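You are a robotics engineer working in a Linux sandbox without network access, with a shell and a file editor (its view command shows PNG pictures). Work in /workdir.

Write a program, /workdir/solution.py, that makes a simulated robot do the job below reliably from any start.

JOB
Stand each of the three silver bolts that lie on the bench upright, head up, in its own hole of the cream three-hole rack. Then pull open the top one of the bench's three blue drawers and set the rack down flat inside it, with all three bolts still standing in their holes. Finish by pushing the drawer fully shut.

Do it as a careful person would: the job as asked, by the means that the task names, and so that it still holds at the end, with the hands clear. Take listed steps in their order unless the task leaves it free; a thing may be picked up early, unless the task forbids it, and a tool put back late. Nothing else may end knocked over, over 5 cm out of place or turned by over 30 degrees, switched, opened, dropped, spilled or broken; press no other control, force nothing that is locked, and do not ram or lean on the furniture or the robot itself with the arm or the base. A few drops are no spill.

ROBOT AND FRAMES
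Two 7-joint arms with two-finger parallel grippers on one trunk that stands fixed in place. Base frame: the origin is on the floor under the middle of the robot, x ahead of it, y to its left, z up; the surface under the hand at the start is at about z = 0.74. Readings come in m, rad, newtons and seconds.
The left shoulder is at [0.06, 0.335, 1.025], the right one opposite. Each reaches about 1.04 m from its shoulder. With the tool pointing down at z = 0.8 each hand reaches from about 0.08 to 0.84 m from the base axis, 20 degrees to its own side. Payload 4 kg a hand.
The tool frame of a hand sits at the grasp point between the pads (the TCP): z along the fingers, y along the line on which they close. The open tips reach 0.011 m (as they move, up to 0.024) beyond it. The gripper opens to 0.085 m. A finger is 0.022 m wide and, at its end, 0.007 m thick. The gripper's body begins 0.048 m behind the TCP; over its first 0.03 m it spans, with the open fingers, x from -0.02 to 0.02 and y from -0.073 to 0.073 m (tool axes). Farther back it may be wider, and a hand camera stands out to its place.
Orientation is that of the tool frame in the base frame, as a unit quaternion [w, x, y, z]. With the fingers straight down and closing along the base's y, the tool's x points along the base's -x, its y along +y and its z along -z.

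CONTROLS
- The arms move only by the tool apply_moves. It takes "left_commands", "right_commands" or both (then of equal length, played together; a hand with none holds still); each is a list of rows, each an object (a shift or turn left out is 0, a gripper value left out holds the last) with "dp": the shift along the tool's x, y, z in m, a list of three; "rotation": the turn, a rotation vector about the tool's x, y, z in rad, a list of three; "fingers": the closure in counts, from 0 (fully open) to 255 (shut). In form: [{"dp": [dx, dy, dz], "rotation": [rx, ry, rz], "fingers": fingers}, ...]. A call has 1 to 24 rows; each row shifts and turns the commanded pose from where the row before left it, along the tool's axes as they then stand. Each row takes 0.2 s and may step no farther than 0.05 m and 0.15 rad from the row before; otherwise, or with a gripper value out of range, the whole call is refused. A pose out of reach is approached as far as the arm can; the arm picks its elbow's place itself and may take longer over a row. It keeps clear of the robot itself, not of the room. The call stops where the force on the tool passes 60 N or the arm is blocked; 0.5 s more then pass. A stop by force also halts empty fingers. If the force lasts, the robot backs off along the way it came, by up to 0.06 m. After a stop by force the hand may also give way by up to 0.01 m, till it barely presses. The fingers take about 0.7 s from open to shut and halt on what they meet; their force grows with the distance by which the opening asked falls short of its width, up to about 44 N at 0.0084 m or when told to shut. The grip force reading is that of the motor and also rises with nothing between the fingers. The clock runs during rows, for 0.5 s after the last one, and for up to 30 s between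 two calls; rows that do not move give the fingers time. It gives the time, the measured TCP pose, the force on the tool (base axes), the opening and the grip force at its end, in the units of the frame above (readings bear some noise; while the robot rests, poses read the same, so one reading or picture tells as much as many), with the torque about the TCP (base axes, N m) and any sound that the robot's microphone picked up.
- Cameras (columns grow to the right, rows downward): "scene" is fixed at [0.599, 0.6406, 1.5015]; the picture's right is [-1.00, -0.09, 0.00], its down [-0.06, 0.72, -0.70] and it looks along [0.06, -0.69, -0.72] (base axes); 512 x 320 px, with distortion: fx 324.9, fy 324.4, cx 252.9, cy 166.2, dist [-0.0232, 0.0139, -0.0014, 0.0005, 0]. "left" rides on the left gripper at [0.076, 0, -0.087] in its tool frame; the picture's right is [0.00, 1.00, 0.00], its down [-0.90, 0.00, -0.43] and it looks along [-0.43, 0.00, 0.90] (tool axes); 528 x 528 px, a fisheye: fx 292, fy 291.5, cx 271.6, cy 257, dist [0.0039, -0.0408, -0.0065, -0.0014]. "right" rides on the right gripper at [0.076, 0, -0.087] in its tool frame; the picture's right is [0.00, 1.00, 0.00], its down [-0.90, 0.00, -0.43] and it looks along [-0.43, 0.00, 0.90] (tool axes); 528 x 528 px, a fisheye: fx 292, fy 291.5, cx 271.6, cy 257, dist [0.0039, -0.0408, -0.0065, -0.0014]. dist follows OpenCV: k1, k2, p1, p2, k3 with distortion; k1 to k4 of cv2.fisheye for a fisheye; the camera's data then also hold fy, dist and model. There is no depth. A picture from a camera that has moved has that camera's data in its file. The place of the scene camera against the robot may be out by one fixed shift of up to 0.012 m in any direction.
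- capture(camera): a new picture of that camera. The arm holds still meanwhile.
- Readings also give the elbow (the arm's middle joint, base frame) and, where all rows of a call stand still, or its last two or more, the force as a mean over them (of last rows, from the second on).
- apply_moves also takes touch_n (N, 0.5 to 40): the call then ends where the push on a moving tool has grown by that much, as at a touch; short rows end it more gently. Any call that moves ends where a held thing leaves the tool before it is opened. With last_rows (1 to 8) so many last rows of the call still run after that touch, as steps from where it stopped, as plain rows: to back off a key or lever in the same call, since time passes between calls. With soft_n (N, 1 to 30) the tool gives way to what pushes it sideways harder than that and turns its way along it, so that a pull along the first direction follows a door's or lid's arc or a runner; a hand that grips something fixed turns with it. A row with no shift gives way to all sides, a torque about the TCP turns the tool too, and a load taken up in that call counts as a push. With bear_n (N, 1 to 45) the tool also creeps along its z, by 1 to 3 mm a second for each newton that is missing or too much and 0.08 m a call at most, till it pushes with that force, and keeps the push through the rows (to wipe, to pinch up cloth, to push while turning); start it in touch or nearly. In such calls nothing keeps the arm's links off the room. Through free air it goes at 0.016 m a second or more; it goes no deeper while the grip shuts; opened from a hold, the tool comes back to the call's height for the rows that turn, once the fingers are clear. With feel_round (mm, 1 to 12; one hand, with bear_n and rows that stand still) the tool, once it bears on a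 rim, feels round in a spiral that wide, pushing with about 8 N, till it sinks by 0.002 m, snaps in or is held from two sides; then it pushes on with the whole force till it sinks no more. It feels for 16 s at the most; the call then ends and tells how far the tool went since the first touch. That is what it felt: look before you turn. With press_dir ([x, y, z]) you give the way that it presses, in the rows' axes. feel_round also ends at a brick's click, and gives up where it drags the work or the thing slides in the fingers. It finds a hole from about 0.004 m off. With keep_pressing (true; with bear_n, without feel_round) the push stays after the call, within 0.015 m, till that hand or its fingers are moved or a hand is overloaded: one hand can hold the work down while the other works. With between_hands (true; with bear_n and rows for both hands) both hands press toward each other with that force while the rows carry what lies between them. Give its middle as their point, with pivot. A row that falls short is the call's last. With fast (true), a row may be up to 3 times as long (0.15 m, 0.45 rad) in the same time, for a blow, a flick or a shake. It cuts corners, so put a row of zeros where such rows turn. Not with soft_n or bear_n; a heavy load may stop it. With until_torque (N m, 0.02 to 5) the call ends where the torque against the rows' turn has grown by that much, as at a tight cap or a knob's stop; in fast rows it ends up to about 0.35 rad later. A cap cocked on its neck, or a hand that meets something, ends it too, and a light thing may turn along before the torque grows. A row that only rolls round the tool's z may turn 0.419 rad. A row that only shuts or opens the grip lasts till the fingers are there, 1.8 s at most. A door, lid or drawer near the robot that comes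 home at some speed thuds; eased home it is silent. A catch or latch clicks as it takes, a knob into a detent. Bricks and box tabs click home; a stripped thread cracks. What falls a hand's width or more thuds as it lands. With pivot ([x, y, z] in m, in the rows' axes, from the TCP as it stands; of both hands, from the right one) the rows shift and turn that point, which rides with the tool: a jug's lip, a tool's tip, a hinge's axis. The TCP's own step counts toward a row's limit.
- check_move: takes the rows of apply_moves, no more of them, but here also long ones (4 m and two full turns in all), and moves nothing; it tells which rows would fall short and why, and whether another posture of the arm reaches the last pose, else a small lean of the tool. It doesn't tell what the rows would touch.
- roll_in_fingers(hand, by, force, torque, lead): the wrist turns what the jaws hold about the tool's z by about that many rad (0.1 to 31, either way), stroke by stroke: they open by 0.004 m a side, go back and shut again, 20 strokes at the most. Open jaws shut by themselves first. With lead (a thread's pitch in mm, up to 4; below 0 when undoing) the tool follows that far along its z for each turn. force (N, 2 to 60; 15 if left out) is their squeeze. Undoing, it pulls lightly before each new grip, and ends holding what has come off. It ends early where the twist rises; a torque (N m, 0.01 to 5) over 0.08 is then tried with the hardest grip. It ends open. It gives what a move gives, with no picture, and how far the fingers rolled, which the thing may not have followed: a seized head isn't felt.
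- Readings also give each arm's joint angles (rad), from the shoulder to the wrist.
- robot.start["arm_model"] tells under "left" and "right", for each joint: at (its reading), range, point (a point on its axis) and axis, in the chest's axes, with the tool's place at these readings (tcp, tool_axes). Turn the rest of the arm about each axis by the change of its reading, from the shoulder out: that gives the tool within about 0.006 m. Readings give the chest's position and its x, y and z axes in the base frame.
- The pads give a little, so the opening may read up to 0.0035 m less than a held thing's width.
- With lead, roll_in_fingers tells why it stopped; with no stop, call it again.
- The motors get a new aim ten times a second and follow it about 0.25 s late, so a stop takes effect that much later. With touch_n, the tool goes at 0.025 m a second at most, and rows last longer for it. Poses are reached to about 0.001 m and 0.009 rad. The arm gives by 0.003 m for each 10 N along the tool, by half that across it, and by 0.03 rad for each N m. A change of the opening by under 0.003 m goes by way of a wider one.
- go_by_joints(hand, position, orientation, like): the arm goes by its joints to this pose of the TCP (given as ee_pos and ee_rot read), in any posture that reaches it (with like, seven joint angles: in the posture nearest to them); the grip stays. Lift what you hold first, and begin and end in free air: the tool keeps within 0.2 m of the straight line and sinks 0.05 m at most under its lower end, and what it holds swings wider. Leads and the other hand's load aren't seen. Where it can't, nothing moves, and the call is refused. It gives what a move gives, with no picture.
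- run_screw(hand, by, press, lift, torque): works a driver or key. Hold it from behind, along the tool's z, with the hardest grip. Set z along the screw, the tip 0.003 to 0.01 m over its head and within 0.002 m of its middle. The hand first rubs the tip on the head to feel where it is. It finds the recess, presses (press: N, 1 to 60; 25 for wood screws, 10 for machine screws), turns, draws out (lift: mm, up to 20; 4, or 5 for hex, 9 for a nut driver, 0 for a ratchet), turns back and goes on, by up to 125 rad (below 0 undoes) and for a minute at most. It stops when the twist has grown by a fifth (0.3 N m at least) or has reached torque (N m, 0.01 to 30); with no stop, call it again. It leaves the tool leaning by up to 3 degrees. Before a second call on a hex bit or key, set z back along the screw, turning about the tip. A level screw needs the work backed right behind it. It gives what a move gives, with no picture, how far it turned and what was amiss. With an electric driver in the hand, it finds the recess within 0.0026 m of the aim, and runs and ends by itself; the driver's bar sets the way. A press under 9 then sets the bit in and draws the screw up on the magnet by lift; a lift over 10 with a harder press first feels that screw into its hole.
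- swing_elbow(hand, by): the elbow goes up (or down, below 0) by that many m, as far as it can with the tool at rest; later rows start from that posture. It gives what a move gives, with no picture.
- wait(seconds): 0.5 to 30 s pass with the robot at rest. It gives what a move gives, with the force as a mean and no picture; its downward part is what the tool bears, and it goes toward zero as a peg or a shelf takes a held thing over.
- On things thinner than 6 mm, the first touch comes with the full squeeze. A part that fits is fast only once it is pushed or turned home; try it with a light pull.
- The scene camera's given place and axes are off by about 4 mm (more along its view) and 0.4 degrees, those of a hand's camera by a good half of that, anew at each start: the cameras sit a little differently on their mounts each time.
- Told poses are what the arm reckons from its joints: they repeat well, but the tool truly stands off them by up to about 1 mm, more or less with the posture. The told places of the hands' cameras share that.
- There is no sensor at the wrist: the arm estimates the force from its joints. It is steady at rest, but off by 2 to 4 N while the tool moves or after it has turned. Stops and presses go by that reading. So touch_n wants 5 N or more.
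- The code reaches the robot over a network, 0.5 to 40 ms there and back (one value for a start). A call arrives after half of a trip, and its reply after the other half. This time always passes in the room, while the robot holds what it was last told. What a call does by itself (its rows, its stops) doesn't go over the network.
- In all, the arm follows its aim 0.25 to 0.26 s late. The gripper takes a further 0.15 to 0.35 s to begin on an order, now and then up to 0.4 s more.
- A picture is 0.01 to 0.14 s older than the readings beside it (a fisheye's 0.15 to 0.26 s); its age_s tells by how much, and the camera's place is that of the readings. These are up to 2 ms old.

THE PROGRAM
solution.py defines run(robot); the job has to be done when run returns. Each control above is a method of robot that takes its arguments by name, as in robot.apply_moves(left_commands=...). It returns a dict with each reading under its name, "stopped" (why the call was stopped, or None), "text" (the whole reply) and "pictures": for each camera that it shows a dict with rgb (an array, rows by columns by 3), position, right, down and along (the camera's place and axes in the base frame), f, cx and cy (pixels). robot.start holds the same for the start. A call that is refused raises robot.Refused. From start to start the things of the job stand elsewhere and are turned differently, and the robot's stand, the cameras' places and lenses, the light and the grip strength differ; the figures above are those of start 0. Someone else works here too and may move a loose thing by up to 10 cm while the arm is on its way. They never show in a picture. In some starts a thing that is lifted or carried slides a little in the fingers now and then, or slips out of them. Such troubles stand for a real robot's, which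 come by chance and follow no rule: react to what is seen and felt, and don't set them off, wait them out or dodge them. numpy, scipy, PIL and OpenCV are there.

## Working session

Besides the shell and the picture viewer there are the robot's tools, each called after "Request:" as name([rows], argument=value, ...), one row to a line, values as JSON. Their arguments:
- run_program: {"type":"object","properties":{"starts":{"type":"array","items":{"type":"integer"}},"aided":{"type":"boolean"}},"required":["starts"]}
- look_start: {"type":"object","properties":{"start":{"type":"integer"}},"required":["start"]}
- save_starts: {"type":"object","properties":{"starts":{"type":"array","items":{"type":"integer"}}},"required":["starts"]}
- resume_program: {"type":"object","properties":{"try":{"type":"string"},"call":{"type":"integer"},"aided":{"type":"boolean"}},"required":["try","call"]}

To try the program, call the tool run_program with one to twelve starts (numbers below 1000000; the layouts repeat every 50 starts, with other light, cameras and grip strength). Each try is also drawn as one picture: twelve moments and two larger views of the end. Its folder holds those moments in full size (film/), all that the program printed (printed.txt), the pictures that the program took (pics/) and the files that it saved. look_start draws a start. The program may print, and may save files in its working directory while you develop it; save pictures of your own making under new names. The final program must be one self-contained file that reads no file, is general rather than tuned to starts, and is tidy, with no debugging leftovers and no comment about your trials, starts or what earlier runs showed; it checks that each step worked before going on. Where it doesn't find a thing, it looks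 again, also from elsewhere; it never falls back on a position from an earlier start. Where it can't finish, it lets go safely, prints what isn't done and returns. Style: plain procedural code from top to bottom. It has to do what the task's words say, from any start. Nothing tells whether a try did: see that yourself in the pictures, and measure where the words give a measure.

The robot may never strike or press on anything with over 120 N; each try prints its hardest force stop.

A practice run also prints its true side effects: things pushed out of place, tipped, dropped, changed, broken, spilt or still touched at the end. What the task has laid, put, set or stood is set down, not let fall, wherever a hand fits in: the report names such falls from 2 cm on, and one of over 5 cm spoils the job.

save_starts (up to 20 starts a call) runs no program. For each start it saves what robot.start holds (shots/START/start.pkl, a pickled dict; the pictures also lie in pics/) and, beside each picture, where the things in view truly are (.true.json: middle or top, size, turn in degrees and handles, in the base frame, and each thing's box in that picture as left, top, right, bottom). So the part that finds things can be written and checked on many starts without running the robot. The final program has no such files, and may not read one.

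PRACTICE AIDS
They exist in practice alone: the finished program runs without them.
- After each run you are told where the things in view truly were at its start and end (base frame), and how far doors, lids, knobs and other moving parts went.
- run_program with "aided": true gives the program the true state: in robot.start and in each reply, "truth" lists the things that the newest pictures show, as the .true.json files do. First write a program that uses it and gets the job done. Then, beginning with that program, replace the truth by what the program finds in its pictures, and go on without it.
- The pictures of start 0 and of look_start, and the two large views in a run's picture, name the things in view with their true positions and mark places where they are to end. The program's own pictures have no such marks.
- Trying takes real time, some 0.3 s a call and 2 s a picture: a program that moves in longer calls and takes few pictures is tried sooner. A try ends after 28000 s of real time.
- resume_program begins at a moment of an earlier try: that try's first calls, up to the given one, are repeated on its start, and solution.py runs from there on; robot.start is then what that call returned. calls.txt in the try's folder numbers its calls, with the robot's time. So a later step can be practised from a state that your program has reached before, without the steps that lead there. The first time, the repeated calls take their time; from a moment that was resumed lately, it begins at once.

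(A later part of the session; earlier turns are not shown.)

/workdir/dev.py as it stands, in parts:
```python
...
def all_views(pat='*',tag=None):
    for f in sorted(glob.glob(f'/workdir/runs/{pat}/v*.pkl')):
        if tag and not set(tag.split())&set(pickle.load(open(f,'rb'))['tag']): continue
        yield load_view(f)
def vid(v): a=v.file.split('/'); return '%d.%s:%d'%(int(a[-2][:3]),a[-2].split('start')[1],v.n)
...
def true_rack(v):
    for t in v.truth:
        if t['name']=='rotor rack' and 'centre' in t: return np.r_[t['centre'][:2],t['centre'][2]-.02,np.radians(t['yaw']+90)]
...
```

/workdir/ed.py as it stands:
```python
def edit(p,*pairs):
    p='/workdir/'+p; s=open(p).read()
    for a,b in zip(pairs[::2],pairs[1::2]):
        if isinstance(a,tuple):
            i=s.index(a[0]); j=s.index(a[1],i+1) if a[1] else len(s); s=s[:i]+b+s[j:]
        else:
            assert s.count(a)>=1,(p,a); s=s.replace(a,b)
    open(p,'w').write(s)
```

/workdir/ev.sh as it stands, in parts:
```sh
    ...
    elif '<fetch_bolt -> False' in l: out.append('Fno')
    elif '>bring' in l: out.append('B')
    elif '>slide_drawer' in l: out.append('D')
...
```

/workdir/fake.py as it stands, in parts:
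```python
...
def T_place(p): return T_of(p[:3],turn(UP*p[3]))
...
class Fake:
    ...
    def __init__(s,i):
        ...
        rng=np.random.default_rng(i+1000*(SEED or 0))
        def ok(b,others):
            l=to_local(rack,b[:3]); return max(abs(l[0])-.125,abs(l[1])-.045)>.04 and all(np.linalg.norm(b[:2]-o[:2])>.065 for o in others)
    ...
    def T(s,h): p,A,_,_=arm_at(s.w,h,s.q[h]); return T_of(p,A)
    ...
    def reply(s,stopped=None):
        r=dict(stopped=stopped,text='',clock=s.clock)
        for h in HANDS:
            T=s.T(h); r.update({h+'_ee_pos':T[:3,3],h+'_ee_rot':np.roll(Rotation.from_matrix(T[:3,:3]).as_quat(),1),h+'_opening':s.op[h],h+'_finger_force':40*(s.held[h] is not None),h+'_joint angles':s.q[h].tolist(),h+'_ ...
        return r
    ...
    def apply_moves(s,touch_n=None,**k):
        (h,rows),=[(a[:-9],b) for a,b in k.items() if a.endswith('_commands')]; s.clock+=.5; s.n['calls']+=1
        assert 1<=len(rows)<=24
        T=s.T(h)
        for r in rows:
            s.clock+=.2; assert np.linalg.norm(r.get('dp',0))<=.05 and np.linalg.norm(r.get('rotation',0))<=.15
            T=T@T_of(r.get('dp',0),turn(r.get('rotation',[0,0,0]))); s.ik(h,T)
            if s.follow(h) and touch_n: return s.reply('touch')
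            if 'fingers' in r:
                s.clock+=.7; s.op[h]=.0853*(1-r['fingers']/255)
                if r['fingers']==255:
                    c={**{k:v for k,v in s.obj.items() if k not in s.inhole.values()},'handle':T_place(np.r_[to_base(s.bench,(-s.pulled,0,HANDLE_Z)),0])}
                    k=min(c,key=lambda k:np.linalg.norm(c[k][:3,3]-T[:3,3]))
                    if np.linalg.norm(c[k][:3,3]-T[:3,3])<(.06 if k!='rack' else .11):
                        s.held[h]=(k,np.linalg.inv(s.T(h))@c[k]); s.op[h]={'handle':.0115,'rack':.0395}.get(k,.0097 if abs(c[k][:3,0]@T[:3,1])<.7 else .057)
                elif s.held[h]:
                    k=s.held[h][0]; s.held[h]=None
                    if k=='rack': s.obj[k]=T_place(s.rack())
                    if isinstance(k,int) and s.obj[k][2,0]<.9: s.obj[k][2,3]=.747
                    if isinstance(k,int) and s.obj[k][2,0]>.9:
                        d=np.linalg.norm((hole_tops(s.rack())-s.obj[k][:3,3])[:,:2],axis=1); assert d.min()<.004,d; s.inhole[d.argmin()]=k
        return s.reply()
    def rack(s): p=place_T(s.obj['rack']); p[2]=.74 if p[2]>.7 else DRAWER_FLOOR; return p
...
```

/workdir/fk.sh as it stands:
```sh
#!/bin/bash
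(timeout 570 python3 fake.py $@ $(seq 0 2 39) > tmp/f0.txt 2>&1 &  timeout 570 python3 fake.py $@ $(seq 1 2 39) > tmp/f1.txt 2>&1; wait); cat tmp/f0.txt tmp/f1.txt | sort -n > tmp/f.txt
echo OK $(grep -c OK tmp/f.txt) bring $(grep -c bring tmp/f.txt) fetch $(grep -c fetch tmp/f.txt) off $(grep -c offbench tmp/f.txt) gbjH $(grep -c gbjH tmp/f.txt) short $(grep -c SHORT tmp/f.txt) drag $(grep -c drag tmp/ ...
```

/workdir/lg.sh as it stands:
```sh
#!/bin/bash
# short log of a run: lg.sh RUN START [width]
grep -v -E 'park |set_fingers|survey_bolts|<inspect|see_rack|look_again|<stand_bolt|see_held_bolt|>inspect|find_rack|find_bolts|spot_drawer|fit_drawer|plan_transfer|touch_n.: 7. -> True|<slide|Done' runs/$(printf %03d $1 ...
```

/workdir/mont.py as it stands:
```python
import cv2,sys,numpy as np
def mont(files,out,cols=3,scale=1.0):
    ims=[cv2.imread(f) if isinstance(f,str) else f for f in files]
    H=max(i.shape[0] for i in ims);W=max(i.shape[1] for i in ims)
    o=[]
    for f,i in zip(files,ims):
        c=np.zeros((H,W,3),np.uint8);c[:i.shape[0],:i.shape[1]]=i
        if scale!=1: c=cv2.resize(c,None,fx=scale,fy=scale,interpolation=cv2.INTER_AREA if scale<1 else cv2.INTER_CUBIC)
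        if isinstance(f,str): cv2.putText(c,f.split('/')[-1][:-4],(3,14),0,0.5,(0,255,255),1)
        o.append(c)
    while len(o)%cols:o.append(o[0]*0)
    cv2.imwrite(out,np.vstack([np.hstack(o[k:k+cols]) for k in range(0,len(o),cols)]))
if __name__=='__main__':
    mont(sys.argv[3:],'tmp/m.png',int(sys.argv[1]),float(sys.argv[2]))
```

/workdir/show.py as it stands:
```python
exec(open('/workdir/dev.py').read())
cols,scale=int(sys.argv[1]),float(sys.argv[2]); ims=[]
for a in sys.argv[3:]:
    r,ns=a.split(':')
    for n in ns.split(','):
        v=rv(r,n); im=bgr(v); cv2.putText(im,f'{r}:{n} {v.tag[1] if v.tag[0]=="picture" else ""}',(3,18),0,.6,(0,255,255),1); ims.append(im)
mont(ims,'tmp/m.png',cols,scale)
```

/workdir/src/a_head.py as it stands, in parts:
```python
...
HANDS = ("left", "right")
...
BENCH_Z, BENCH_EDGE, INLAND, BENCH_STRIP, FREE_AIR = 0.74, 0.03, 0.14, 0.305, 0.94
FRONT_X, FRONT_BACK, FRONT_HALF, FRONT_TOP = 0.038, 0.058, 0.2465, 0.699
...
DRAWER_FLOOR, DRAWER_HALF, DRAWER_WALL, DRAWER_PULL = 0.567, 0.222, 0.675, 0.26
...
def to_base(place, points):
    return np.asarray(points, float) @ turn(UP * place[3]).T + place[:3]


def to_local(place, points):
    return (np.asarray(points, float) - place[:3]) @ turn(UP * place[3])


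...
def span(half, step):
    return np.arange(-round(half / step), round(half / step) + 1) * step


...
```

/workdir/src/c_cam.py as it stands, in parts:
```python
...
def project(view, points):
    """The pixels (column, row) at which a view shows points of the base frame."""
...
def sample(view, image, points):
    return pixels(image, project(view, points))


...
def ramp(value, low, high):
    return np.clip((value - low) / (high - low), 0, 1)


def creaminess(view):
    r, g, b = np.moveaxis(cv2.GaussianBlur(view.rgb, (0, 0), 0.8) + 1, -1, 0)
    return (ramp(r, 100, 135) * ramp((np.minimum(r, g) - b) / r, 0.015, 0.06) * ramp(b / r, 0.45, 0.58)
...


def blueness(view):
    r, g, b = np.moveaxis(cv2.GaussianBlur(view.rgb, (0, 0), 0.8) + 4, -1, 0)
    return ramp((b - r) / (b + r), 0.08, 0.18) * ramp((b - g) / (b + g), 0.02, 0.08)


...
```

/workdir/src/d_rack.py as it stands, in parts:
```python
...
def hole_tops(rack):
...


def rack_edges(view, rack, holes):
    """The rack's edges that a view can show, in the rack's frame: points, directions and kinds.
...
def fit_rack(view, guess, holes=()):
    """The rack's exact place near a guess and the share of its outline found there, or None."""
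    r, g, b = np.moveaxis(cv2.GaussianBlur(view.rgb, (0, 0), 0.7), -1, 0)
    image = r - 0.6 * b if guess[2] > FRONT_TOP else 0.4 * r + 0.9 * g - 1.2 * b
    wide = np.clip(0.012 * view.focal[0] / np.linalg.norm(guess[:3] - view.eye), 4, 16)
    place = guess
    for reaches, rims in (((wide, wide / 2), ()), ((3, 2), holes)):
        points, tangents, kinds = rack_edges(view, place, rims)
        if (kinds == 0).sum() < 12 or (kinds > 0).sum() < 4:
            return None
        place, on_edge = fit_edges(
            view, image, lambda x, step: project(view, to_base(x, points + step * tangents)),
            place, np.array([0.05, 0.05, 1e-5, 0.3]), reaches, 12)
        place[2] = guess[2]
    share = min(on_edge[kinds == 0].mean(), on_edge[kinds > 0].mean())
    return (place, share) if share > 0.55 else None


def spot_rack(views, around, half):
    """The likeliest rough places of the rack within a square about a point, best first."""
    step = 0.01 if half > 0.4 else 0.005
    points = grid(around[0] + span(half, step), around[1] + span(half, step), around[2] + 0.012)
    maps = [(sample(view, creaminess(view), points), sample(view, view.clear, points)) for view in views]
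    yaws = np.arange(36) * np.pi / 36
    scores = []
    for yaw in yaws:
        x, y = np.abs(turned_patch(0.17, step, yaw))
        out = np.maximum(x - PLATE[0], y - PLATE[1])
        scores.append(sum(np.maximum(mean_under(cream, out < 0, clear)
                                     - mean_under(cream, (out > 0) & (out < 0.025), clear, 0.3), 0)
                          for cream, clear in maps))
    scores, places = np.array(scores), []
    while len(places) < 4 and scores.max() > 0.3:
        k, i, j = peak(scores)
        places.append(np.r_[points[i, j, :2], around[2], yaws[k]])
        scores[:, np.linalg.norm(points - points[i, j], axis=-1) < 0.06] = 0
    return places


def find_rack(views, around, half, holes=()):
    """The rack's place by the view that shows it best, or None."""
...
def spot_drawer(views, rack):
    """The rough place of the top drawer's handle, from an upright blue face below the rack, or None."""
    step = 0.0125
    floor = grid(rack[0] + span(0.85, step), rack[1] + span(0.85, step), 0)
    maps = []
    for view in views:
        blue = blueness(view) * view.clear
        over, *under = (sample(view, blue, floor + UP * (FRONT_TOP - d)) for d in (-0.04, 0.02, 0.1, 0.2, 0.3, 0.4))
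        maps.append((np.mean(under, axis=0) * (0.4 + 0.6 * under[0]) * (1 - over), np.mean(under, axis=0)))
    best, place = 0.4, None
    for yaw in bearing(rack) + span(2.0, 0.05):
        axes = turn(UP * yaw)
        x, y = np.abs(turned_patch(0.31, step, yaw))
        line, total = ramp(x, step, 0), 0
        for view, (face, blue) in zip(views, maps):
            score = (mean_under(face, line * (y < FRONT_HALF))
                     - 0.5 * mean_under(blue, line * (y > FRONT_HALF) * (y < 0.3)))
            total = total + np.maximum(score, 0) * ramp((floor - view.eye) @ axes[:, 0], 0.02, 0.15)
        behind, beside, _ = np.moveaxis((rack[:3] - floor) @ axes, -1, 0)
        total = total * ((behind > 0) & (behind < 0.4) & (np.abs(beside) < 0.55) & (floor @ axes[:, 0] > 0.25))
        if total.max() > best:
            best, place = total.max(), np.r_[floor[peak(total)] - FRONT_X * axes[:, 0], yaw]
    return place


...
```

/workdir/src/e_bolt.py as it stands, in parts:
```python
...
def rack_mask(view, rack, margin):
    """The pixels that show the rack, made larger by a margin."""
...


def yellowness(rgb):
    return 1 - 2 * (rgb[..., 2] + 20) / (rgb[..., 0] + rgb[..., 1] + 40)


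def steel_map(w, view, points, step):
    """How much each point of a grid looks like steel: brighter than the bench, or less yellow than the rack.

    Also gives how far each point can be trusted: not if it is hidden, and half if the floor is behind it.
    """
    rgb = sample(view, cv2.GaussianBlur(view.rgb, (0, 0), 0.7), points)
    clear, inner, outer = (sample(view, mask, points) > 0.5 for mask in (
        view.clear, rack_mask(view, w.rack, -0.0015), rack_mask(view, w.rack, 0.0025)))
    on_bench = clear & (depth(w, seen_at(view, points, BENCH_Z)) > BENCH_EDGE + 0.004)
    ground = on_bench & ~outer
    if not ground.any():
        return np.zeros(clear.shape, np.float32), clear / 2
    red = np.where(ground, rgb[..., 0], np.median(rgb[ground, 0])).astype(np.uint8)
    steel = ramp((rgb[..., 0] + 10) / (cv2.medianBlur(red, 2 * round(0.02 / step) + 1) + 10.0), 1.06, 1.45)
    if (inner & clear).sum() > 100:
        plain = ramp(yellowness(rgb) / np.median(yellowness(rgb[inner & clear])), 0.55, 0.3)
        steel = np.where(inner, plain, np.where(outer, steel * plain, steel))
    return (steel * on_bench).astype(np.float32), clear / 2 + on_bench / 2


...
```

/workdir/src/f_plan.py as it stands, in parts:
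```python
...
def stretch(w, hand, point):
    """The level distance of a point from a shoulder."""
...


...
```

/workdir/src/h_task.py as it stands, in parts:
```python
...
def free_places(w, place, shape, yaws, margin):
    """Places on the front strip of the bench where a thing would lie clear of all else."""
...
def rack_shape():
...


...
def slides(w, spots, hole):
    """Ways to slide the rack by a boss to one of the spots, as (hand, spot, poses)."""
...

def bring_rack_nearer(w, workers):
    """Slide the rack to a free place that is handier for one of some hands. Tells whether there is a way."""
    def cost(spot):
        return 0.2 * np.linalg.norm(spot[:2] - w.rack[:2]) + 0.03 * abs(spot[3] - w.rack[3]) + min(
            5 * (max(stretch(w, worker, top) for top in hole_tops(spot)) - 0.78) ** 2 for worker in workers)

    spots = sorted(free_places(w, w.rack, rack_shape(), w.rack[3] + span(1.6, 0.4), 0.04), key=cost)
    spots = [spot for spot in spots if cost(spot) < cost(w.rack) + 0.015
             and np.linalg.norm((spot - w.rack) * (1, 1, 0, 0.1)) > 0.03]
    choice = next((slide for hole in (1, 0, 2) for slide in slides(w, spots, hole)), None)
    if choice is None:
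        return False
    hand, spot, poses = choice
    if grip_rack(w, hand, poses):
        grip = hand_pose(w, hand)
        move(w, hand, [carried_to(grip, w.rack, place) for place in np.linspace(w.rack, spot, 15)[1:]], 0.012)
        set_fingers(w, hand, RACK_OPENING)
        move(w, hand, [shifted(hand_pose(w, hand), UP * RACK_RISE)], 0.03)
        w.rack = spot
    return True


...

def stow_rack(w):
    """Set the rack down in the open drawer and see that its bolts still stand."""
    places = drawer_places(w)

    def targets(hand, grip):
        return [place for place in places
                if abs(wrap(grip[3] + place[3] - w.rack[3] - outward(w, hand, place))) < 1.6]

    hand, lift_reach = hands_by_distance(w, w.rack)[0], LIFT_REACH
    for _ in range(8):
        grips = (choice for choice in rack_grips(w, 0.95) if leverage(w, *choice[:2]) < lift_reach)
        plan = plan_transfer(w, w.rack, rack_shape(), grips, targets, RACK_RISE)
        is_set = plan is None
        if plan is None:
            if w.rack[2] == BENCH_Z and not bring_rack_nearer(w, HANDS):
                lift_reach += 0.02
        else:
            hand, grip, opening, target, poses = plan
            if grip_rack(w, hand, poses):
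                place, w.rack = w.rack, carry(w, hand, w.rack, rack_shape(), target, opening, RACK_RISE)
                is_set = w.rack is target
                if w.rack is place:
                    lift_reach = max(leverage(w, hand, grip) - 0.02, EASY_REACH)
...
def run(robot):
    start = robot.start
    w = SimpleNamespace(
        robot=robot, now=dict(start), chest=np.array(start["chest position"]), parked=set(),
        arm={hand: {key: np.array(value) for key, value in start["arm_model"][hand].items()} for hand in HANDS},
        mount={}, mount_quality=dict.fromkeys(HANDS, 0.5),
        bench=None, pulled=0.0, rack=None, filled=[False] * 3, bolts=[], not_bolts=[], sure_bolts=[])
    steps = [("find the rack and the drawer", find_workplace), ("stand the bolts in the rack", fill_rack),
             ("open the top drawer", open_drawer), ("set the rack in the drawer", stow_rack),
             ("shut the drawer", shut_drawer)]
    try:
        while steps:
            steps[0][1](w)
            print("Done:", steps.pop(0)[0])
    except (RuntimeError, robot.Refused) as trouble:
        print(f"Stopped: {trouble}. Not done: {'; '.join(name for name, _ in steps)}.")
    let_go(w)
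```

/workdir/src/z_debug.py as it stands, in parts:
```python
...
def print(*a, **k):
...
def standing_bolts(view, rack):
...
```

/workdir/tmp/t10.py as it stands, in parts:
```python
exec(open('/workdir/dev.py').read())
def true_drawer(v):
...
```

Request:
run_program(starts=[15,16,17,20,21,23,25,26], aided=true)

```text
start 15: the program ran to its end; ended at 348 s after 201 calls; force stops 0; side effects: rotor rack was dropped, not set down; rotor rack was let fall 21 cm into its place; picture: runs/014_start15/film.png
truly, at the start (base frame, m): bolt middle [0.65, -0.421, 0.749], turned 12.0 degrees; first rack hole top [0.886, -0.14, 0.748], turned 139.0 degrees; bolt middle [0.535, -0.384, 0.749], turned 48.0 degrees; second rack hole top [0.831, -0.204, 0.748], turned 139.0 degrees; bolt middle [0.724, -0.068, 0.749], turned 75.0 degrees; third rack hole top [0.775, -0.269, 0.748], turned 139.0 degrees; top bench drawer middle [0.892, -0.114, 0.604], slid to 0.0 (shut 0.0, open 0.42); rotor rack middle [0.831, -0.204, 0.76], turned 139.0 degrees; bare stator core middle [0.704, -0.523, 0.76], turned -144.0 degrees; ball bearing middle [0.569, -0.626, 0.745], turned -1.0 degrees; bare stator core middle [0.825, -0.417, 0.76], turned -57.0 degrees; ball bearing middle [0.64, -0.633, 0.745], turned 131.0 degrees
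truly, at the end (base frame, m): top bench drawer middle [0.892, -0.114, 0.604], slid to -0.0 (shut 0.0, open 0.42); ball bearing middle [0.569, -0.626, 0.745], turned -1.0 degrees; end shield middle [0.513, -0.909, 0.755], turned 133.0 degrees; ball bearing middle [0.407, -0.965, 0.745], turned 60.0 degrees; wound stator middle [0.661, -0.803, 0.793], turned -116.0 degrees; ball bearing middle [0.64, -0.633, 0.745], turned 131.0 degrees; tester power switch middle [0.389, -1.075, 0.803], turned to 0.0 degrees (shut 0.0, open 90.0)
truly, parts that move: top bench drawer slides from 0 (shut) to 420 (open) mm: 0 at the start, 0 to 260.1 on the way, -0 at the end; tester power switch turns from 0 (shut) to 90 (open) degrees: 0 at the start, 0 to 0 on the way, 0 at the end; kitchen scale tare button slides from 0 (shut) to 2 (open) mm: -0 at the start, -0 to -0 on the way, -0 at the end; middle bench drawer slides from 0 (shut) to 420 (open) mm: 0 at the start, 0 to 0 on the way, 0 at the end; bottom bench drawer slides from 0 (shut) to 420 (open) mm: 0 at the start, 0 to 0 on the way, 0 at the end
real 390 cpu 32

start 16: the program ran to its end; ended at 438 s after 256 calls; force stops 0; side effects: rotor rack was dropped, not set down; rotor rack was let fall 11 cm into its place; picture: runs/014_start16/film.png
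truly, at the start (base frame, m): bolt middle [0.542, -0.402, 0.749], turned 151.0 degrees; first rack hole top [0.883, -0.117, 0.748], turned 12.0 degrees; bolt middle [0.721, -0.095, 0.749], turned -3.0 degrees; second rack hole top [0.865, -0.034, 0.748], turned 12.0 degrees; bolt middle [0.652, -0.124, 0.749], turned 70.0 degrees; third rack hole top [0.848, 0.049, 0.748], turned 12.0 degrees; top bench drawer middle [0.892, -0.114, 0.604], slid to 0.0 (shut 0.0, open 0.42); rotor rack middle [0.865, -0.034, 0.76], turned 12.0 degrees
truly, at the end (base frame, m): top bench drawer middle [0.892, -0.114, 0.604], slid to -0.0 (shut 0.0, open 0.42); ball bearing middle [0.569, -0.626, 0.745], turned -1.0 degrees; end shield middle [0.513, -0.909, 0.755], turned 133.0 degrees; ball bearing middle [0.407, -0.965, 0.745], turned 60.0 degrees; wound stator middle [0.661, -0.803, 0.793], turned -116.0 degrees; ball bearing middle [0.64, -0.633, 0.745], turned 131.0 degrees; tester power switch middle [0.389, -1.075, 0.803], turned to 0.0 degrees (shut 0.0, open 90.0); bare stator core middle [0.166, -1.057, 0.76], turned 0.0 degrees
truly, parts that move: top bench drawer slides from 0 (shut) to 420 (open) mm: 0 at the start, 0 to 260.8 on the way, -0 at the end; kitchen scale tare button slides from 0 (shut) to 2 (open) mm: -0 at the start, -0 to -0 on the way, -0 at the end; middle bench drawer slides from 0 (shut) to 420 (open) mm: 0 at the start, 0 to 0 on the way, 0 at the end; bottom bench drawer slides from 0 (shut) to 420 (open) mm: 0 at the start, 0 to 0 on the way, 0 at the end; tester power switch turns from 0 (shut) to 90 (open) degrees: 0 at the start, 0 to 0 on the way, 0 at the end
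real 477 cpu 35

start 17: the program ran to its end; ended at 283 s after 162 calls; force stops 0; side effects: rotor rack tipped; rotor rack was dropped, not set down; rotor rack doesn't lie flat; rotor rack was let fall 22 cm into its place; picture: runs/014_start17/film.png
truly, at the start (base frame, m): bolt middle [0.745, -0.026, 0.749], turned 50.0 degrees; first rack hole top [0.716, -0.183, 0.748], turned -79.0 degrees; bolt middle [0.626, -0.326, 0.749], turned -11.0 degrees; second rack hole top [0.8, -0.166, 0.748], turned -79.0 degrees; bolt middle [0.582, -0.221, 0.749], turned -17.0 degrees; third rack hole top [0.883, -0.15, 0.748], turned -79.0 degrees; top bench drawer middle [0.892, -0.114, 0.604], slid to 0.0 (shut 0.0, open 0.42); rotor rack middle [0.8, -0.166, 0.76], turned -79.0 degrees
truly, at the end (base frame, m): bolt middle [0.53, -0.043, 0.575], turned -63.0 degrees; first rack hole top [0.623, 0.03, 0.605], turned 122.0 degrees; second rack hole top [0.695, 0.074, 0.605], turned 122.0 degrees; bolt middle [0.633, 0.148, 0.574], turned -94.0 degrees; third rack hole top [0.767, 0.119, 0.605], turned 122.0 degrees; top bench drawer middle [0.708, 0.07, 0.604], slid to 0.2612 (shut 0.0, open 0.42); rotor rack middle [0.699, 0.068, 0.595], turned 122.0 degrees; top bench drawer top [0.749, 0.029, 0.567], turned 135.0 degrees; ball bearing middle [0.569, -0.626, 0.745], turned -1.0 degrees; end shield middle [0.513, -0.909, 0.755], turned 133.0 degrees; ball bearing middle [0.407, -0.965, 0.745], turned 60.0 degrees; wound stator middle [0.661, -0.803, 0.793], turned -116.0 degrees; ball bearing middle [0.64, -0.633, 0.745], turned 131.0 degrees; tester power switch middle [0.389, -1.075, 0.803], turned to 0.0 degrees (shut 0.0, open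 90.0)
truly, parts that move: top bench drawer slides from 0 (shut) to 420 (open) mm: 0 at the start, 0 to 261.3 on the way, 261.2 at the end; tester power switch turns from 0 (shut) to 90 (open) degrees: 0 at the start, 0 to 0 on the way, 0 at the end; kitchen scale tare button slides from 0 (shut) to 2 (open) mm: -0 at the start, -0 to -0 on the way, -0 at the end; middle bench drawer slides from 0 (shut) to 420 (open) mm: 0 at the start, 0 to 0 on the way, 0 at the end
Stopped: the rack is no longer to be seen standing flat. Not done: set the rack in the drawer; shut the drawer.
real 320 cpu 29

start 20: the program ran to its end; ended at 508 s after 272 calls; force stops 0; side effects: none; picture: runs/014_start20/film.png
truly, at the start (base frame, m): bolt middle [0.533, -0.427, 0.749], turned 12.0 degrees; first rack hole top [0.793, -0.167, 0.748], turned -8.0 degrees; bolt middle [0.661, -0.235, 0.749], turned 134.0 degrees; second rack hole top [0.805, -0.083, 0.748], turned -8.0 degrees; bolt middle [0.56, -0.222, 0.749], turned -12.0 degrees; third rack hole top [0.818, 0.001, 0.748], turned -8.0 degrees; top bench drawer middle [0.892, -0.114, 0.604], slid to 0.0 (shut 0.0, open 0.42); rotor rack middle [0.805, -0.083, 0.76], turned -8.0 degrees
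truly, at the end (base frame, m): bolt middle [0.873, -0.07, 0.747], turned 85.0 degrees; first rack hole top [0.793, -0.167, 0.748], turned -8.0 degrees; bolt middle [0.803, -0.085, 0.777], turned 180.0 degrees; second rack hole top [0.805, -0.083, 0.748], turned -8.0 degrees; bolt middle [0.817, -0.002, 0.777], turned -154.0 degrees; third rack hole top [0.818, 0.001, 0.748], turned -8.0 degrees; top bench drawer middle [0.892, -0.114, 0.604], slid to 0.0 (shut 0.0, open 0.42); rotor rack middle [0.805, -0.083, 0.76], turned -8.0 degrees; ball bearing middle [0.569, -0.626, 0.745], turned -1.0 degrees; end shield middle [0.513, -0.909, 0.755], turned 133.0 degrees; ball bearing middle [0.407, -0.965, 0.745], turned 60.0 degrees; wound stator middle [0.661, -0.803, 0.793], turned -116.0 degrees; ball bearing middle [0.64, -0.633, 0.745], turned 131.0 degrees; tester power switch middle [0.389, -1.075, 0.803], turned to 0.0 degrees (shut 0.0, open 90.0); bare stator core middle [0.166, -1.057, 0.76], turned 0.0 degrees
truly, parts that move: top bench drawer slides from 0 (shut) to 420 (open) mm: 0 at the start, 0 to 0 on the way, 0 at the end; kitchen scale tare button slides from 0 (shut) to 2 (open) mm: -0 at the start, -0 to -0 on the way, -0 at the end; middle bench drawer slides from 0 (shut) to 420 (open) mm: 0 at the start, 0 to 0 on the way, 0 at the end; tester power switch turns from 0 (shut) to 90 (open) degrees: 0 at the start, 0 to 0 on the way, 0 at the end
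Stopped: debug cap. Not done: stand the bolts in the rack; open the top drawer; set the rack in the drawer; shut the drawer.
real 612 cpu 130

start 21: the program ran to its end; ended at 302 s after 185 calls; force stops 0; side effects: none; picture: runs/014_start21/film.png
truly, at the start (base frame, m): bolt middle [0.612, -0.472, 0.749], turned -177.0 degrees; first rack hole top [0.769, -0.266, 0.748], turned 150.0 degrees; bolt middle [0.565, -0.295, 0.749], turned 161.0 degrees; second rack hole top [0.727, -0.339, 0.748], turned 150.0 degrees; bolt middle [0.603, -0.26, 0.749], turned 147.0 degrees; third rack hole top [0.685, -0.413, 0.748], turned 150.0 degrees; top bench drawer middle [0.928, -0.15, 0.604], slid to 0.0 (shut 0.0, open 0.42); rotor rack middle [0.727, -0.339, 0.76], turned 150.0 degrees; ball bearing middle [0.605, -0.661, 0.745], turned -1.0 degrees; bare stator core middle [0.74, -0.558, 0.76], turned -144.0 degrees; ball bearing middle [0.675, -0.668, 0.745], turned 131.0 degrees
truly, at the end (base frame, m): top bench drawer middle [0.928, -0.15, 0.604], slid to -0.0 (shut 0.0, open 0.42); ball bearing middle [0.605, -0.661, 0.745], turned -1.0 degrees; ball bearing middle [0.442, -1.001, 0.745], turned 60.0 degrees; end shield middle [0.548, -0.944, 0.755], turned 133.0 degrees; ball bearing middle [0.675, -0.668, 0.745], turned 131.0 degrees; wound stator middle [0.696, -0.838, 0.793], turned -116.0 degrees; tester power switch middle [0.424, -1.11, 0.803], turned to 0.0 degrees (shut 0.0, open 90.0)
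truly, parts that move: top bench drawer slides from 0 (shut) to 420 (open) mm: 0 at the start, 0 to 259.8 on the way, -0 at the end; tester power switch turns from 0 (shut) to 90 (open) degrees: 0 at the start, 0 to 0 on the way, 0 at the end; kitchen scale tare button slides from 0 (shut) to 2 (open) mm: -0 at the start, -0 to -0 on the way, -0 at the end; middle bench drawer slides from 0 (shut) to 420 (open) mm: 0 at the start, 0 to 0 on the way, 0 at the end; bottom bench drawer slides from 0 (shut) to 420 (open) mm: 0 at the start, 0 to 0 on the way, 0 at the end
real 351 cpu 29

start 23: the program ran to its end; ended at 337 s after 189 calls; force stops 0; side effects: rotor rack was dropped, not set down; rotor rack was let fall 21 cm into its place; picture: runs/014_start23/film.png
truly, at the start (base frame, m): bolt middle [0.742, -0.332, 0.749], turned 91.0 degrees; first rack hole top [0.732, -0.058, 0.748], turned -117.0 degrees; bolt middle [0.579, -0.342, 0.749], turned -80.0 degrees; second rack hole top [0.808, -0.097, 0.748], turned -117.0 degrees; bolt middle [0.677, -0.39, 0.749], turned -44.0 degrees; third rack hole top [0.884, -0.135, 0.748], turned -117.0 degrees; top bench drawer middle [0.892, -0.114, 0.604], slid to 0.0 (shut 0.0, open 0.42); rotor rack middle [0.808, -0.097, 0.76], turned -117.0 degrees; ball bearing middle [0.569, -0.626, 0.745], turned -1.0 degrees; end shield middle [0.513, -0.909, 0.755], turned 133.0 degrees; ball bearing middle [0.407, -0.965, 0.745], turned 60.0 degrees; wound stator middle [0.661, -0.803, 0.793], turned -116.0 degrees; ball bearing middle [0.64, -0.633, 0.745], turned 131.0 degrees; tester power switch middle [0.389, -1.075, 0.803], turned to 0.0 degrees (shut 0.0, open 90.0)
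truly, at the end (base frame, m): top bench drawer middle [0.892, -0.114, 0.604], slid to 0.0 (shut 0.0, open 0.42); ball bearing middle [0.569, -0.626, 0.745], turned -1.0 degrees; end shield middle [0.513, -0.909, 0.755], turned 133.0 degrees; ball bearing middle [0.407, -0.965, 0.745], turned 60.0 degrees; wound stator middle [0.661, -0.803, 0.793], turned -116.0 degrees; ball bearing middle [0.64, -0.633, 0.745], turned 131.0 degrees; tester power switch middle [0.389, -1.075, 0.803], turned to 0.0 degrees (shut 0.0, open 90.0)
truly, parts that move: top bench drawer slides from 0 (shut) to 420 (open) mm: 0 at the start, 0 to 260.3 on the way, 0 at the end; tester power switch turns from 0 (shut) to 90 (open) degrees: 0 at the start, 0 to 0 on the way, 0 at the end; kitchen scale tare button slides from 0 (shut) to 2 (open) mm: -0 at the start, -0 to -0 on the way, -0 at the end; middle bench drawer slides from 0 (shut) to 420 (open) mm: 0 at the start, 0 to 0 on the way, 0 at the end; bottom bench drawer slides from 0 (shut) to 420 (open) mm: 0 at the start, 0 to 0 on the way, 0 at the end
real 399 cpu 30

start 25: the program ran to its end; ended at 326 s after 195 calls; force stops 0; side effects: rotor rack was dropped, not set down; rotor rack was let fall 16 cm into its place; picture: runs/014_start25/film.png
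truly, at the start (base frame, m): bolt middle [0.596, -0.385, 0.749], turned -54.0 degrees; first rack hole top [0.827, -0.169, 0.748], turned -73.0 degrees; bolt middle [0.553, -0.322, 0.749], turned -166.0 degrees; second rack hole top [0.908, -0.144, 0.748], turned -73.0 degrees; bolt middle [0.648, -0.325, 0.749], turned 77.0 degrees; third rack hole top [0.989, -0.12, 0.748], turned -73.0 degrees; top bench drawer middle [0.928, -0.15, 0.604], slid to 0.0 (shut 0.0, open 0.42); rotor rack middle [0.908, -0.144, 0.76], turned -73.0 degrees; bare stator core middle [0.74, -0.558, 0.76], turned -144.0 degrees; ball bearing middle [0.605, -0.661, 0.745], turned -1.0 degrees
truly, at the end (base frame, m): top bench drawer middle [0.928, -0.15, 0.604], slid to -0.0 (shut 0.0, open 0.42); ball bearing middle [0.605, -0.661, 0.745], turned -1.0 degrees; ball bearing middle [0.442, -1.001, 0.745], turned 60.0 degrees; end shield middle [0.548, -0.944, 0.755], turned 133.0 degrees; ball bearing middle [0.675, -0.668, 0.745], turned 131.0 degrees; wound stator middle [0.696, -0.838, 0.793], turned -116.0 degrees; tester power switch middle [0.424, -1.11, 0.803], turned to 0.0 degrees (shut 0.0, open 90.0)
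truly, parts that move: top bench drawer slides from 0 (shut) to 420 (open) mm: 0 at the start, 0 to 258.2 on the way, -0 at the end; kitchen scale tare button slides from 0 (shut) to 2 (open) mm: -0 at the start, -0 to -0 on the way, -0 at the end; middle bench drawer slides from 0 (shut) to 420 (open) mm: 0 at the start, 0 to 0 on the way, 0 at the end; bottom bench drawer slides from 0 (shut) to 420 (open) mm: 0 at the start, 0 to 0 on the way, 0 at the end; tester power switch turns from 0 (shut) to 90 (open) degrees: 0 at the start, 0 to 0 on the way, 0 at the end
real 385 cpu 32

start 26: the program ran to its end; ended at 270 s after 154 calls; force stops 0; side effects: rotor rack was dropped, not set down; rotor rack was let fall 21 cm into its place; picture: runs/014_start26/film.png
truly, at the start (base frame, m): bolt middle [0.668, -0.316, 0.749], turned 123.0 degrees; first rack hole top [0.895, 0.001, 0.748], turned 155.0 degrees; bolt middle [0.683, -0.143, 0.749], turned 140.0 degrees; second rack hole top [0.859, -0.076, 0.748], turned 155.0 degrees; bolt middle [0.583, -0.204, 0.749], turned 58.0 degrees; third rack hole top [0.823, -0.153, 0.748], turned 155.0 degrees; top bench drawer middle [0.892, -0.114, 0.604], slid to 0.0 (shut 0.0, open 0.42); rotor rack middle [0.859, -0.076, 0.76], turned 155.0 degrees; bare stator core middle [0.704, -0.523, 0.76], turned -144.0 degrees
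truly, at the end (base frame, m): top bench drawer middle [0.892, -0.114, 0.604], slid to -0.0 (shut 0.0, open 0.42); ball bearing middle [0.569, -0.626, 0.745], turned -1.0 degrees; end shield middle [0.513, -0.909, 0.755], turned 133.0 degrees; ball bearing middle [0.407, -0.965, 0.745], turned 60.0 degrees; wound stator middle [0.661, -0.803, 0.793], turned -116.0 degrees; ball bearing middle [0.64, -0.633, 0.745], turned 131.0 degrees; tester power switch middle [0.389, -1.075, 0.803], turned to 0.0 degrees (shut 0.0, open 90.0); bare stator core middle [0.166, -1.057, 0.76], turned 0.0 degrees
truly, parts that move: top bench drawer slides from 0 (shut) to 420 (open) mm: 0 at the start, 0 to 260.8 on the way, -0 at the end; kitchen scale tare button slides from 0 (shut) to 2 (open) mm: -0 at the start, -0 to -0 on the way, -0 at the end; middle bench drawer slides from 0 (shut) to 420 (open) mm: 0 at the start, 0 to 0 on the way, 0 at the end; bottom bench drawer slides from 0 (shut) to 420 (open) mm: 0 at the start, 0 to 0 on the way, 0 at the end; tester power switch turns from 0 (shut) to 90 (open) degrees: 0 at the start, 0 to 0 on the way, 0 at the end
real 302 cpu 20
```

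```bash
cd /workdir && ./ev.sh 14
```

```text
15: S takefail@v10 S INJb@v14 sinkfail S in S in S in D G INJR@v27 G D | v31
16: S takefail@v10 S INJb@v14 sinkfail S in S in F takefail@v22 F bolterr3c@v24 S in D B G G INJR@v31 G norack@v34 norack@v35 norack@v36 norack@v37 D P | v39
17: S INJb@v9 sinkfail S in S in S in D G INJR@v22 norack@v23 norack@v24 norack@v25 norack@v26 norack@v27 norack@v28 norack@v29 norack@v30 Stopped: the rack is no longer to be seen standing flat. Not | v30
20: S INJb@v11 sinkfail bolterr4@v13 S S takefail@v18 S in S in F Fno B F Fno B F Fno B F Fno B F Fno B F Fno B F Fno B Stopped: debug cap. Not done: stand the bolts in the rack; o | v70
21: S SLIP@v9 sinkfail S in S INJb@v17 sinkfail S in S in D G INJR@v25 G D | v29
23: S INJb@v10 sinkfail S in S in S takefail@v20 S in D G INJR@v25 G D P | v29
25: S in S rim in S INJb@v18 sinkfail bolterr2@v19 F S in D G INJR@v26 G D | v30
26: S in S in S in D G INJR@v19 G D P thud | v23
```

```bash
cd /workdir && python3 show.py 3 0.75 14.16:32,34,36,38 14.20:27 14.17:23; ./lg.sh 14 20 | tail -9 | head -6;  ./lg.sh 14 16 200| tail -20 | head -13
```

```text
 453.4 standing_bolts v63 -> (False True True) 
 490.5 >fetch_bolt [0.871 -0.069 0.747 4.692 0.07]
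 490.5 <fetch_bolt -> False 
 490.5 >bring_rack_nearer (left right)
 490.5 <bring_rack_nearer -> False 
 RACKERR v70 True [0.278 1.191] -0.4 0 [0.805, -0.083, 0.76]
 355.6 standing_bolts v32 -> (True True True) 
 355.6 >grip_rack left ([0.660 0.075 0.675 -0.400 0 0] ..7.. [0.680 0.096 0.600 -0.413 0 0] [0.680 0.096 0.675 -0.413 0 0])
 RACKERR v33 True [-1.613 -2.571] -0.3 0 [0.66, 0.074, 0.587]
 374.3 take left [0.658 0.071 0.600 -0.403 0 0] 0.04 -> True 
 374.3 <grip_rack -> True 
 374.3 >carry left [0.658 0.071 0.567 0.796] <(68, 4)> [0.680 0.096 0.567 0.787] 0.054 0.075
 379.2 move left ([0.680 0.096 0.596 -0.414 0.003 0.002]) 0.004 {'touch_n': 7} -> False at [0.680 0.096 0.6 -0.414 0.009 0.004] F [0.3, -0.3, -0.8] ["stopped in row 6 (left hand): the force on the too
 381.4 <carry -> [0.680 0.096 0.567 0.787] 
 RACKERR v34 False [-1.744 -0.345] 0.1 0 [0.682, 0.097, 0.587]
 RACKERR v35 False [-1.744 -0.345] 0.1 0 [0.682, 0.097, 0.587]
 RACKERR v36 False [-1.744 -0.345] 0.1 0 [0.682, 0.097, 0.587]
 RACKERR v37 False [-1.744 -0.345] 0.1 0 [0.682, 0.097, 0.587]
 RACKERR v38 True [-0.171 -2.584] 0.3 0 [0.682, 0.097, 0.587]
```

View /workdir/tmp/m.png

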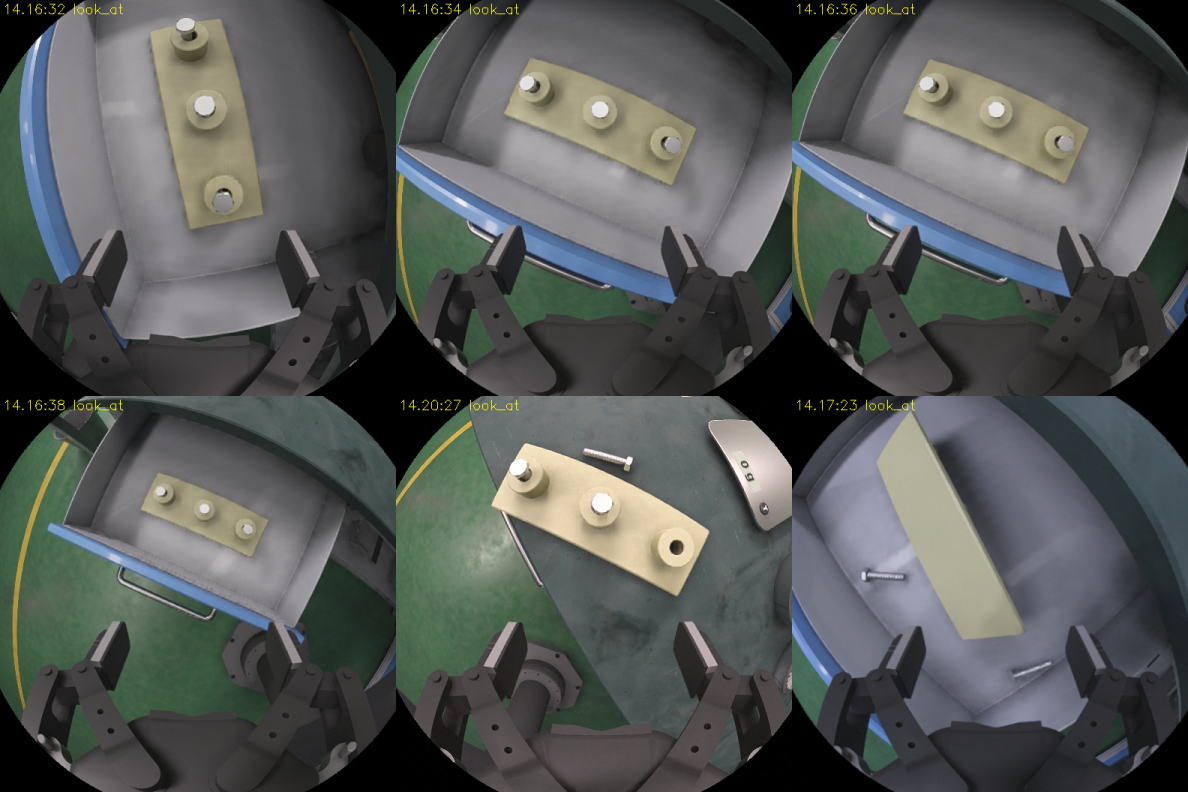

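```bash
cd /workdir && cat > tmp/t12.py <<'E'
exec(open('/workdir/dev.py').read())
V=[v for v in all_views('01*','stow_rack') if v.camera!='scene' and true_rack(v) is not None and true_rack(v)[2]<.57]
src=open('src/d_rack.py').read()
for expr in ('0.4 * r + 0.9 * g - 1.2 * b','0.8 * r + 1.8 * g - 2.4 * b','r + 1.5 * g - 2.5 * b','300 * (r + g) / (r + g + 2 * b + 9)*2','r + 1.5 * g - 2.2 * b'):
    exec(src.replace('0.4 * r + 0.9 * g - 1.2 * b',expr)); E=[];bad=[];st=0
    for v in V:
        t=true_rack(v); t[2]=DRAWER_FLOOR; f=fit_rack(v,t+[.003,-.003,0,.02])
        if f is None: bad.append(vid(v)); continue
        E.append(np.r_[1000*np.linalg.norm(f[0][:2]-t[:2]),f[1]]); st+=standing_bolts(v,f[0])!=[True]*3
    E=np.array(E); print(len(V),bad,'err',E[:,0].mean().round(2),E[:,0].max().round(2),'share',np.percentile(E[:,1],[0,10,50]).round(2),st)
print('spot', sum(find_rack([v],np.r_[true_rack(v)[:2]+.05,DRAWER_FLOOR],.4) is not None for v in V))
E
python3 tmp/t12.py
```

```text
43 ['14.16:34', '14.16:36'] err 1.3 3.04 share [0.6  0.67 0.9 ] 7
43 ['14.16:34', '14.16:36'] err 1.3 3.05 share [0.63 0.67 0.89] 7
43 ['14.16:34', '14.16:36'] err 1.21 3.02 share [0.63 0.71 1.  ] 7
43 [] err 1.14 3.01 share [0.56 0.91 1.  ] 7
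43 ['14.16:34', '14.16:36'] err 1.35 3.08 share [0.6  0.65 0.83] 7
spot 40
```

```bash
cd /workdir && cat > tmp/e.py <<'E'
from ed import edit
edit('src/d_rack.py','''    r, g, b = np.moveaxis(cv2.GaussianBlur(view.rgb, (0, 0), 0.7), -1, 0)
    image = r - 0.6 * b if guess[2] > FRONT_TOP else 0.4 * r + 0.9 * g - 1.2 * b''','''    rgb = cv2.GaussianBlur(view.rgb, (0, 0), 0.7)
    image = rgb[..., 0] - 0.6 * rgb[..., 2] if guess[2] > FRONT_TOP else 250 * yellowness(rgb)''')
edit('src/e_bolt.py',('def yellowness','def steel_map'),'')
edit('src/c_cam.py','def blueness','''def yellowness(rgb):
    return 1 - 2 * (rgb[..., 2] + 20) / (rgb[..., 0] + rgb[..., 1] + 40)


def blueness''')
E
PYTHONPATH=. python3 tmp/e.py; cat > tmp/t12.py <<'E'
exec(open('/workdir/dev.py').read())
V=[v for v in all_views('01*','stow_rack') if v.camera!='scene' and true_rack(v) is not None and true_rack(v)[2]<.57]
ims=[]
for v in V:
    t=true_rack(v); t[2]=DRAWER_FLOOR; f=fit_rack(v,t+[.003,-.003,0,.02]); s=find_rack([v],np.r_[t[:2]+.05,DRAWER_FLOOR],.4)
    if f is None or f[1]<.85 or s is None or standing_bolts(v,f[0])!=[True]*3:
        print(vid(v),v.tag[1],f and round(f[1],2),s is not None,f and standing_bolts(v,f[0]),np.median(v.rgb[rack_mask(v,t,-.002)],0))
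    if f is None or f[1]<.85:
        im=np.dstack([np.clip(100+500*yellowness(v.rgb),0,255)]*3).astype(np.uint8)
        for u in project(v,to_base(f[0] if f else t,rack_edges(v,t,())[0])): cv2.circle(im,tuple(np.round(u).astype(int)),1,(0,0,255),-1)
        ims.append(im[:330,60:460])
mont(ims[:3],'tmp/m.png',3,1)
E
python3 tmp/t12.py
```

```text
10.3:17 look_at 1.0 True [None, True, None] [174. 171. 138.]
12.19:34 look_at 0.83 True [True, True, True] [174. 159. 125.]
13.18:21 look_at 1.0 False [True, True, True] [183. 167. 122.]
14.15:29 grip_rack 0.75 True [True, True, None] [204. 200. 168.]
14.16:33 grip_rack 0.71 True [None, True, True] [150. 143. 115.]
14.21:27 grip_rack 0.94 True [True, True, None] [164. 161. 132.]
14.23:27 grip_rack 0.98 True [None, True, True] [144. 149. 127.]
14.25:28 grip_rack 1.0 True [None, True, True] [215. 206. 165.]
14.26:21 grip_rack 0.92 True [True, True, None] [141. 137. 116.]
```

View /workdir/tmp/m.png

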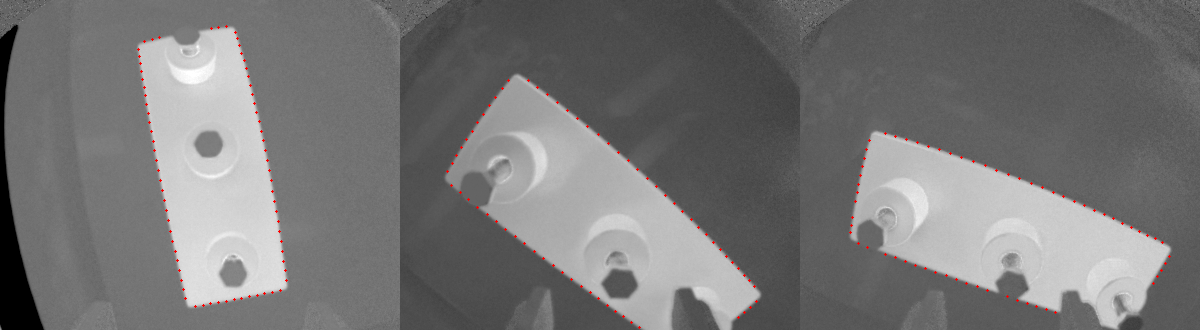

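```bash
cd /workdir && cat > tmp/e.py <<'E'
from ed import edit
edit('src/d_rack.py','''    maps = [(sample(view, creaminess(view), points), sample(view, view.clear, points)) for view in views]
''','''    maps = []
    for view in views:
        yellow = yellowness(view.rgb)
        cream = creaminess(view) if around[2] > FRONT_TOP else ramp(yellow - np.median(yellow), 0.03, 0.13)
        maps.append((sample(view, cream, points), sample(view, view.clear, points)))
''')
edit('src/h_task.py',('def bring_rack_nearer','    if choice is None:'),'''def slide_rack(w, workers):
    """Slide the rack to a new place that is handy for a hand and clear of the bolts. Tells whether there is a way."""
    def cost(spot):
        reach = min(abs(max(stretch(w, worker, top) for top in hole_tops(spot)) - 0.78) for worker in workers)
        crowding = sum(max(0.16 - np.linalg.norm(hole_tops(spot) - bolt[:3], axis=1).min(), 0) for bolt in w.bolts)
        return (5 * reach ** 2 + 0.4 * crowding
                + 0.2 * np.linalg.norm(spot[:2] - w.rack[:2]) + 0.03 * abs(spot[3] - w.rack[3]))

    spots = [spot for spot in free_places(w, w.rack, rack_shape(), w.rack[3] + span(1.6, 0.4), 0.04)
             if all(np.linalg.norm((spot - old) * (1, 1, 0, 0.07)) > 0.04 for old in [w.rack, *w.left_places])]
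    spots.sort(key=cost)
    choice = next((slide for hole in (1, 0, 2) for slide in slides(w, spots[:300], hole)), None)
''',
'''        w.rack = spot
    return True''','''        w.left_places.append(w.rack)
        w.rack = spot
    return True''',
'''            if w.rack[2] == BENCH_Z and not bring_rack_nearer(w, HANDS):''','''            if w.rack[2] == BENCH_Z and not slide_rack(w, HANDS):''',
'bring_rack_nearer','slide_rack','not_bolts=[], sure_bolts=[])','not_bolts=[], sure_bolts=[], left_places=[])')
edit('src/z_debug.py','bring_rack_nearer','slide_rack')
edit('ev.sh',"'>bring'","'>slide_rack'")
edit('fk.sh','grep -c bring','grep -c slide_rac')
edit('fake.py','bring_rack_nearer','slide_rack',
"            if 'fingers' in r:\n",'''            if '-d' in sys.argv and s.held[h] and isinstance(s.held[h][0],int) and s.n['drop']<2 and not touch_n and s.rng.random()<(.15 if np.linalg.norm(T[:2,3]-s.rack()[:2])<.13 else .005):
                k=s.held[h][0]; s.held[h]=None; s.op[h]=0; s.n['drop']+=1
                for tr in range(999):
                    b=np.r_[s.obj[k][:2,3]+s.rng.normal(0,.04,2),.747,s.rng.uniform(0,6.3)]; P=to_base(b,np.outer(span(.028,.004),(1,0,0)))
                    if .045<to_local(s.bench,b[:3])[0]<.3 and min(np.linalg.norm((P-t)[:,:2],axis=1).min() for t in hole_tops(s.rack()))>.027 and all(np.linalg.norm(b[:2]-o[:2,3])>.04 for j,o in s.obj.items() if j not in(k,'rack')): break
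                s.obj[k]=T_place(b); V and print('DROP',to_local(s.rack(),b[:3]).round(3),np.degrees(b[3]-s.rack()[3])); return s.reply('left')
            if 'fingers' in r:
''',"        def ok(b,others):","        s.rng=rng\n        def ok(b,others):")
E
PYTHONPATH=. python3 tmp/e.py; python3 tmp/t12.py | grep False; ./fk.sh; ./fk.sh -d; ./fk.sh -d -r1
```

```text
OK 40 bring 16 fetch 10 off 2 gbjH 0 short 0 drag 0
OK 39 bring 18 fetch 35 off 1 gbjH 0 short 38 drag 0
34 BAD t382 cpu15 hi0.08 SHORT=2 drop=2 fetch_bol=2 gbj=1 grip_rack=12 slide_rac=14 stand_bol=2 ['the bolts would not go into their holes. ']
OK 37 bring 14 fetch 38 off 2 gbjH 0 short 40 drag 0
17 BAD t366 cpu35 hi0.09 SHORT=2 drop=2 fetch_bol=11 slide_rac=11 stand_bol=4 ['the bolts would not go into their holes. ']
19 BAD t97 cpu2 hi0.09 SHORT=1 drop=2 stand_bol=2 
19 EXC AssertionError(array([0.00797535, 0.09231965, 0.17729137])) [('sink_bolt', 405), ('set_fingers', 41), ('apply_moves', 81)]
23 BAD t475 cpu13 hi0.09 SHORT=1 drop=2 fetch_bol=1 gbj=2 grip_rack=12 slide_rac=13 ['the bolts would not go into their holes. ']
```

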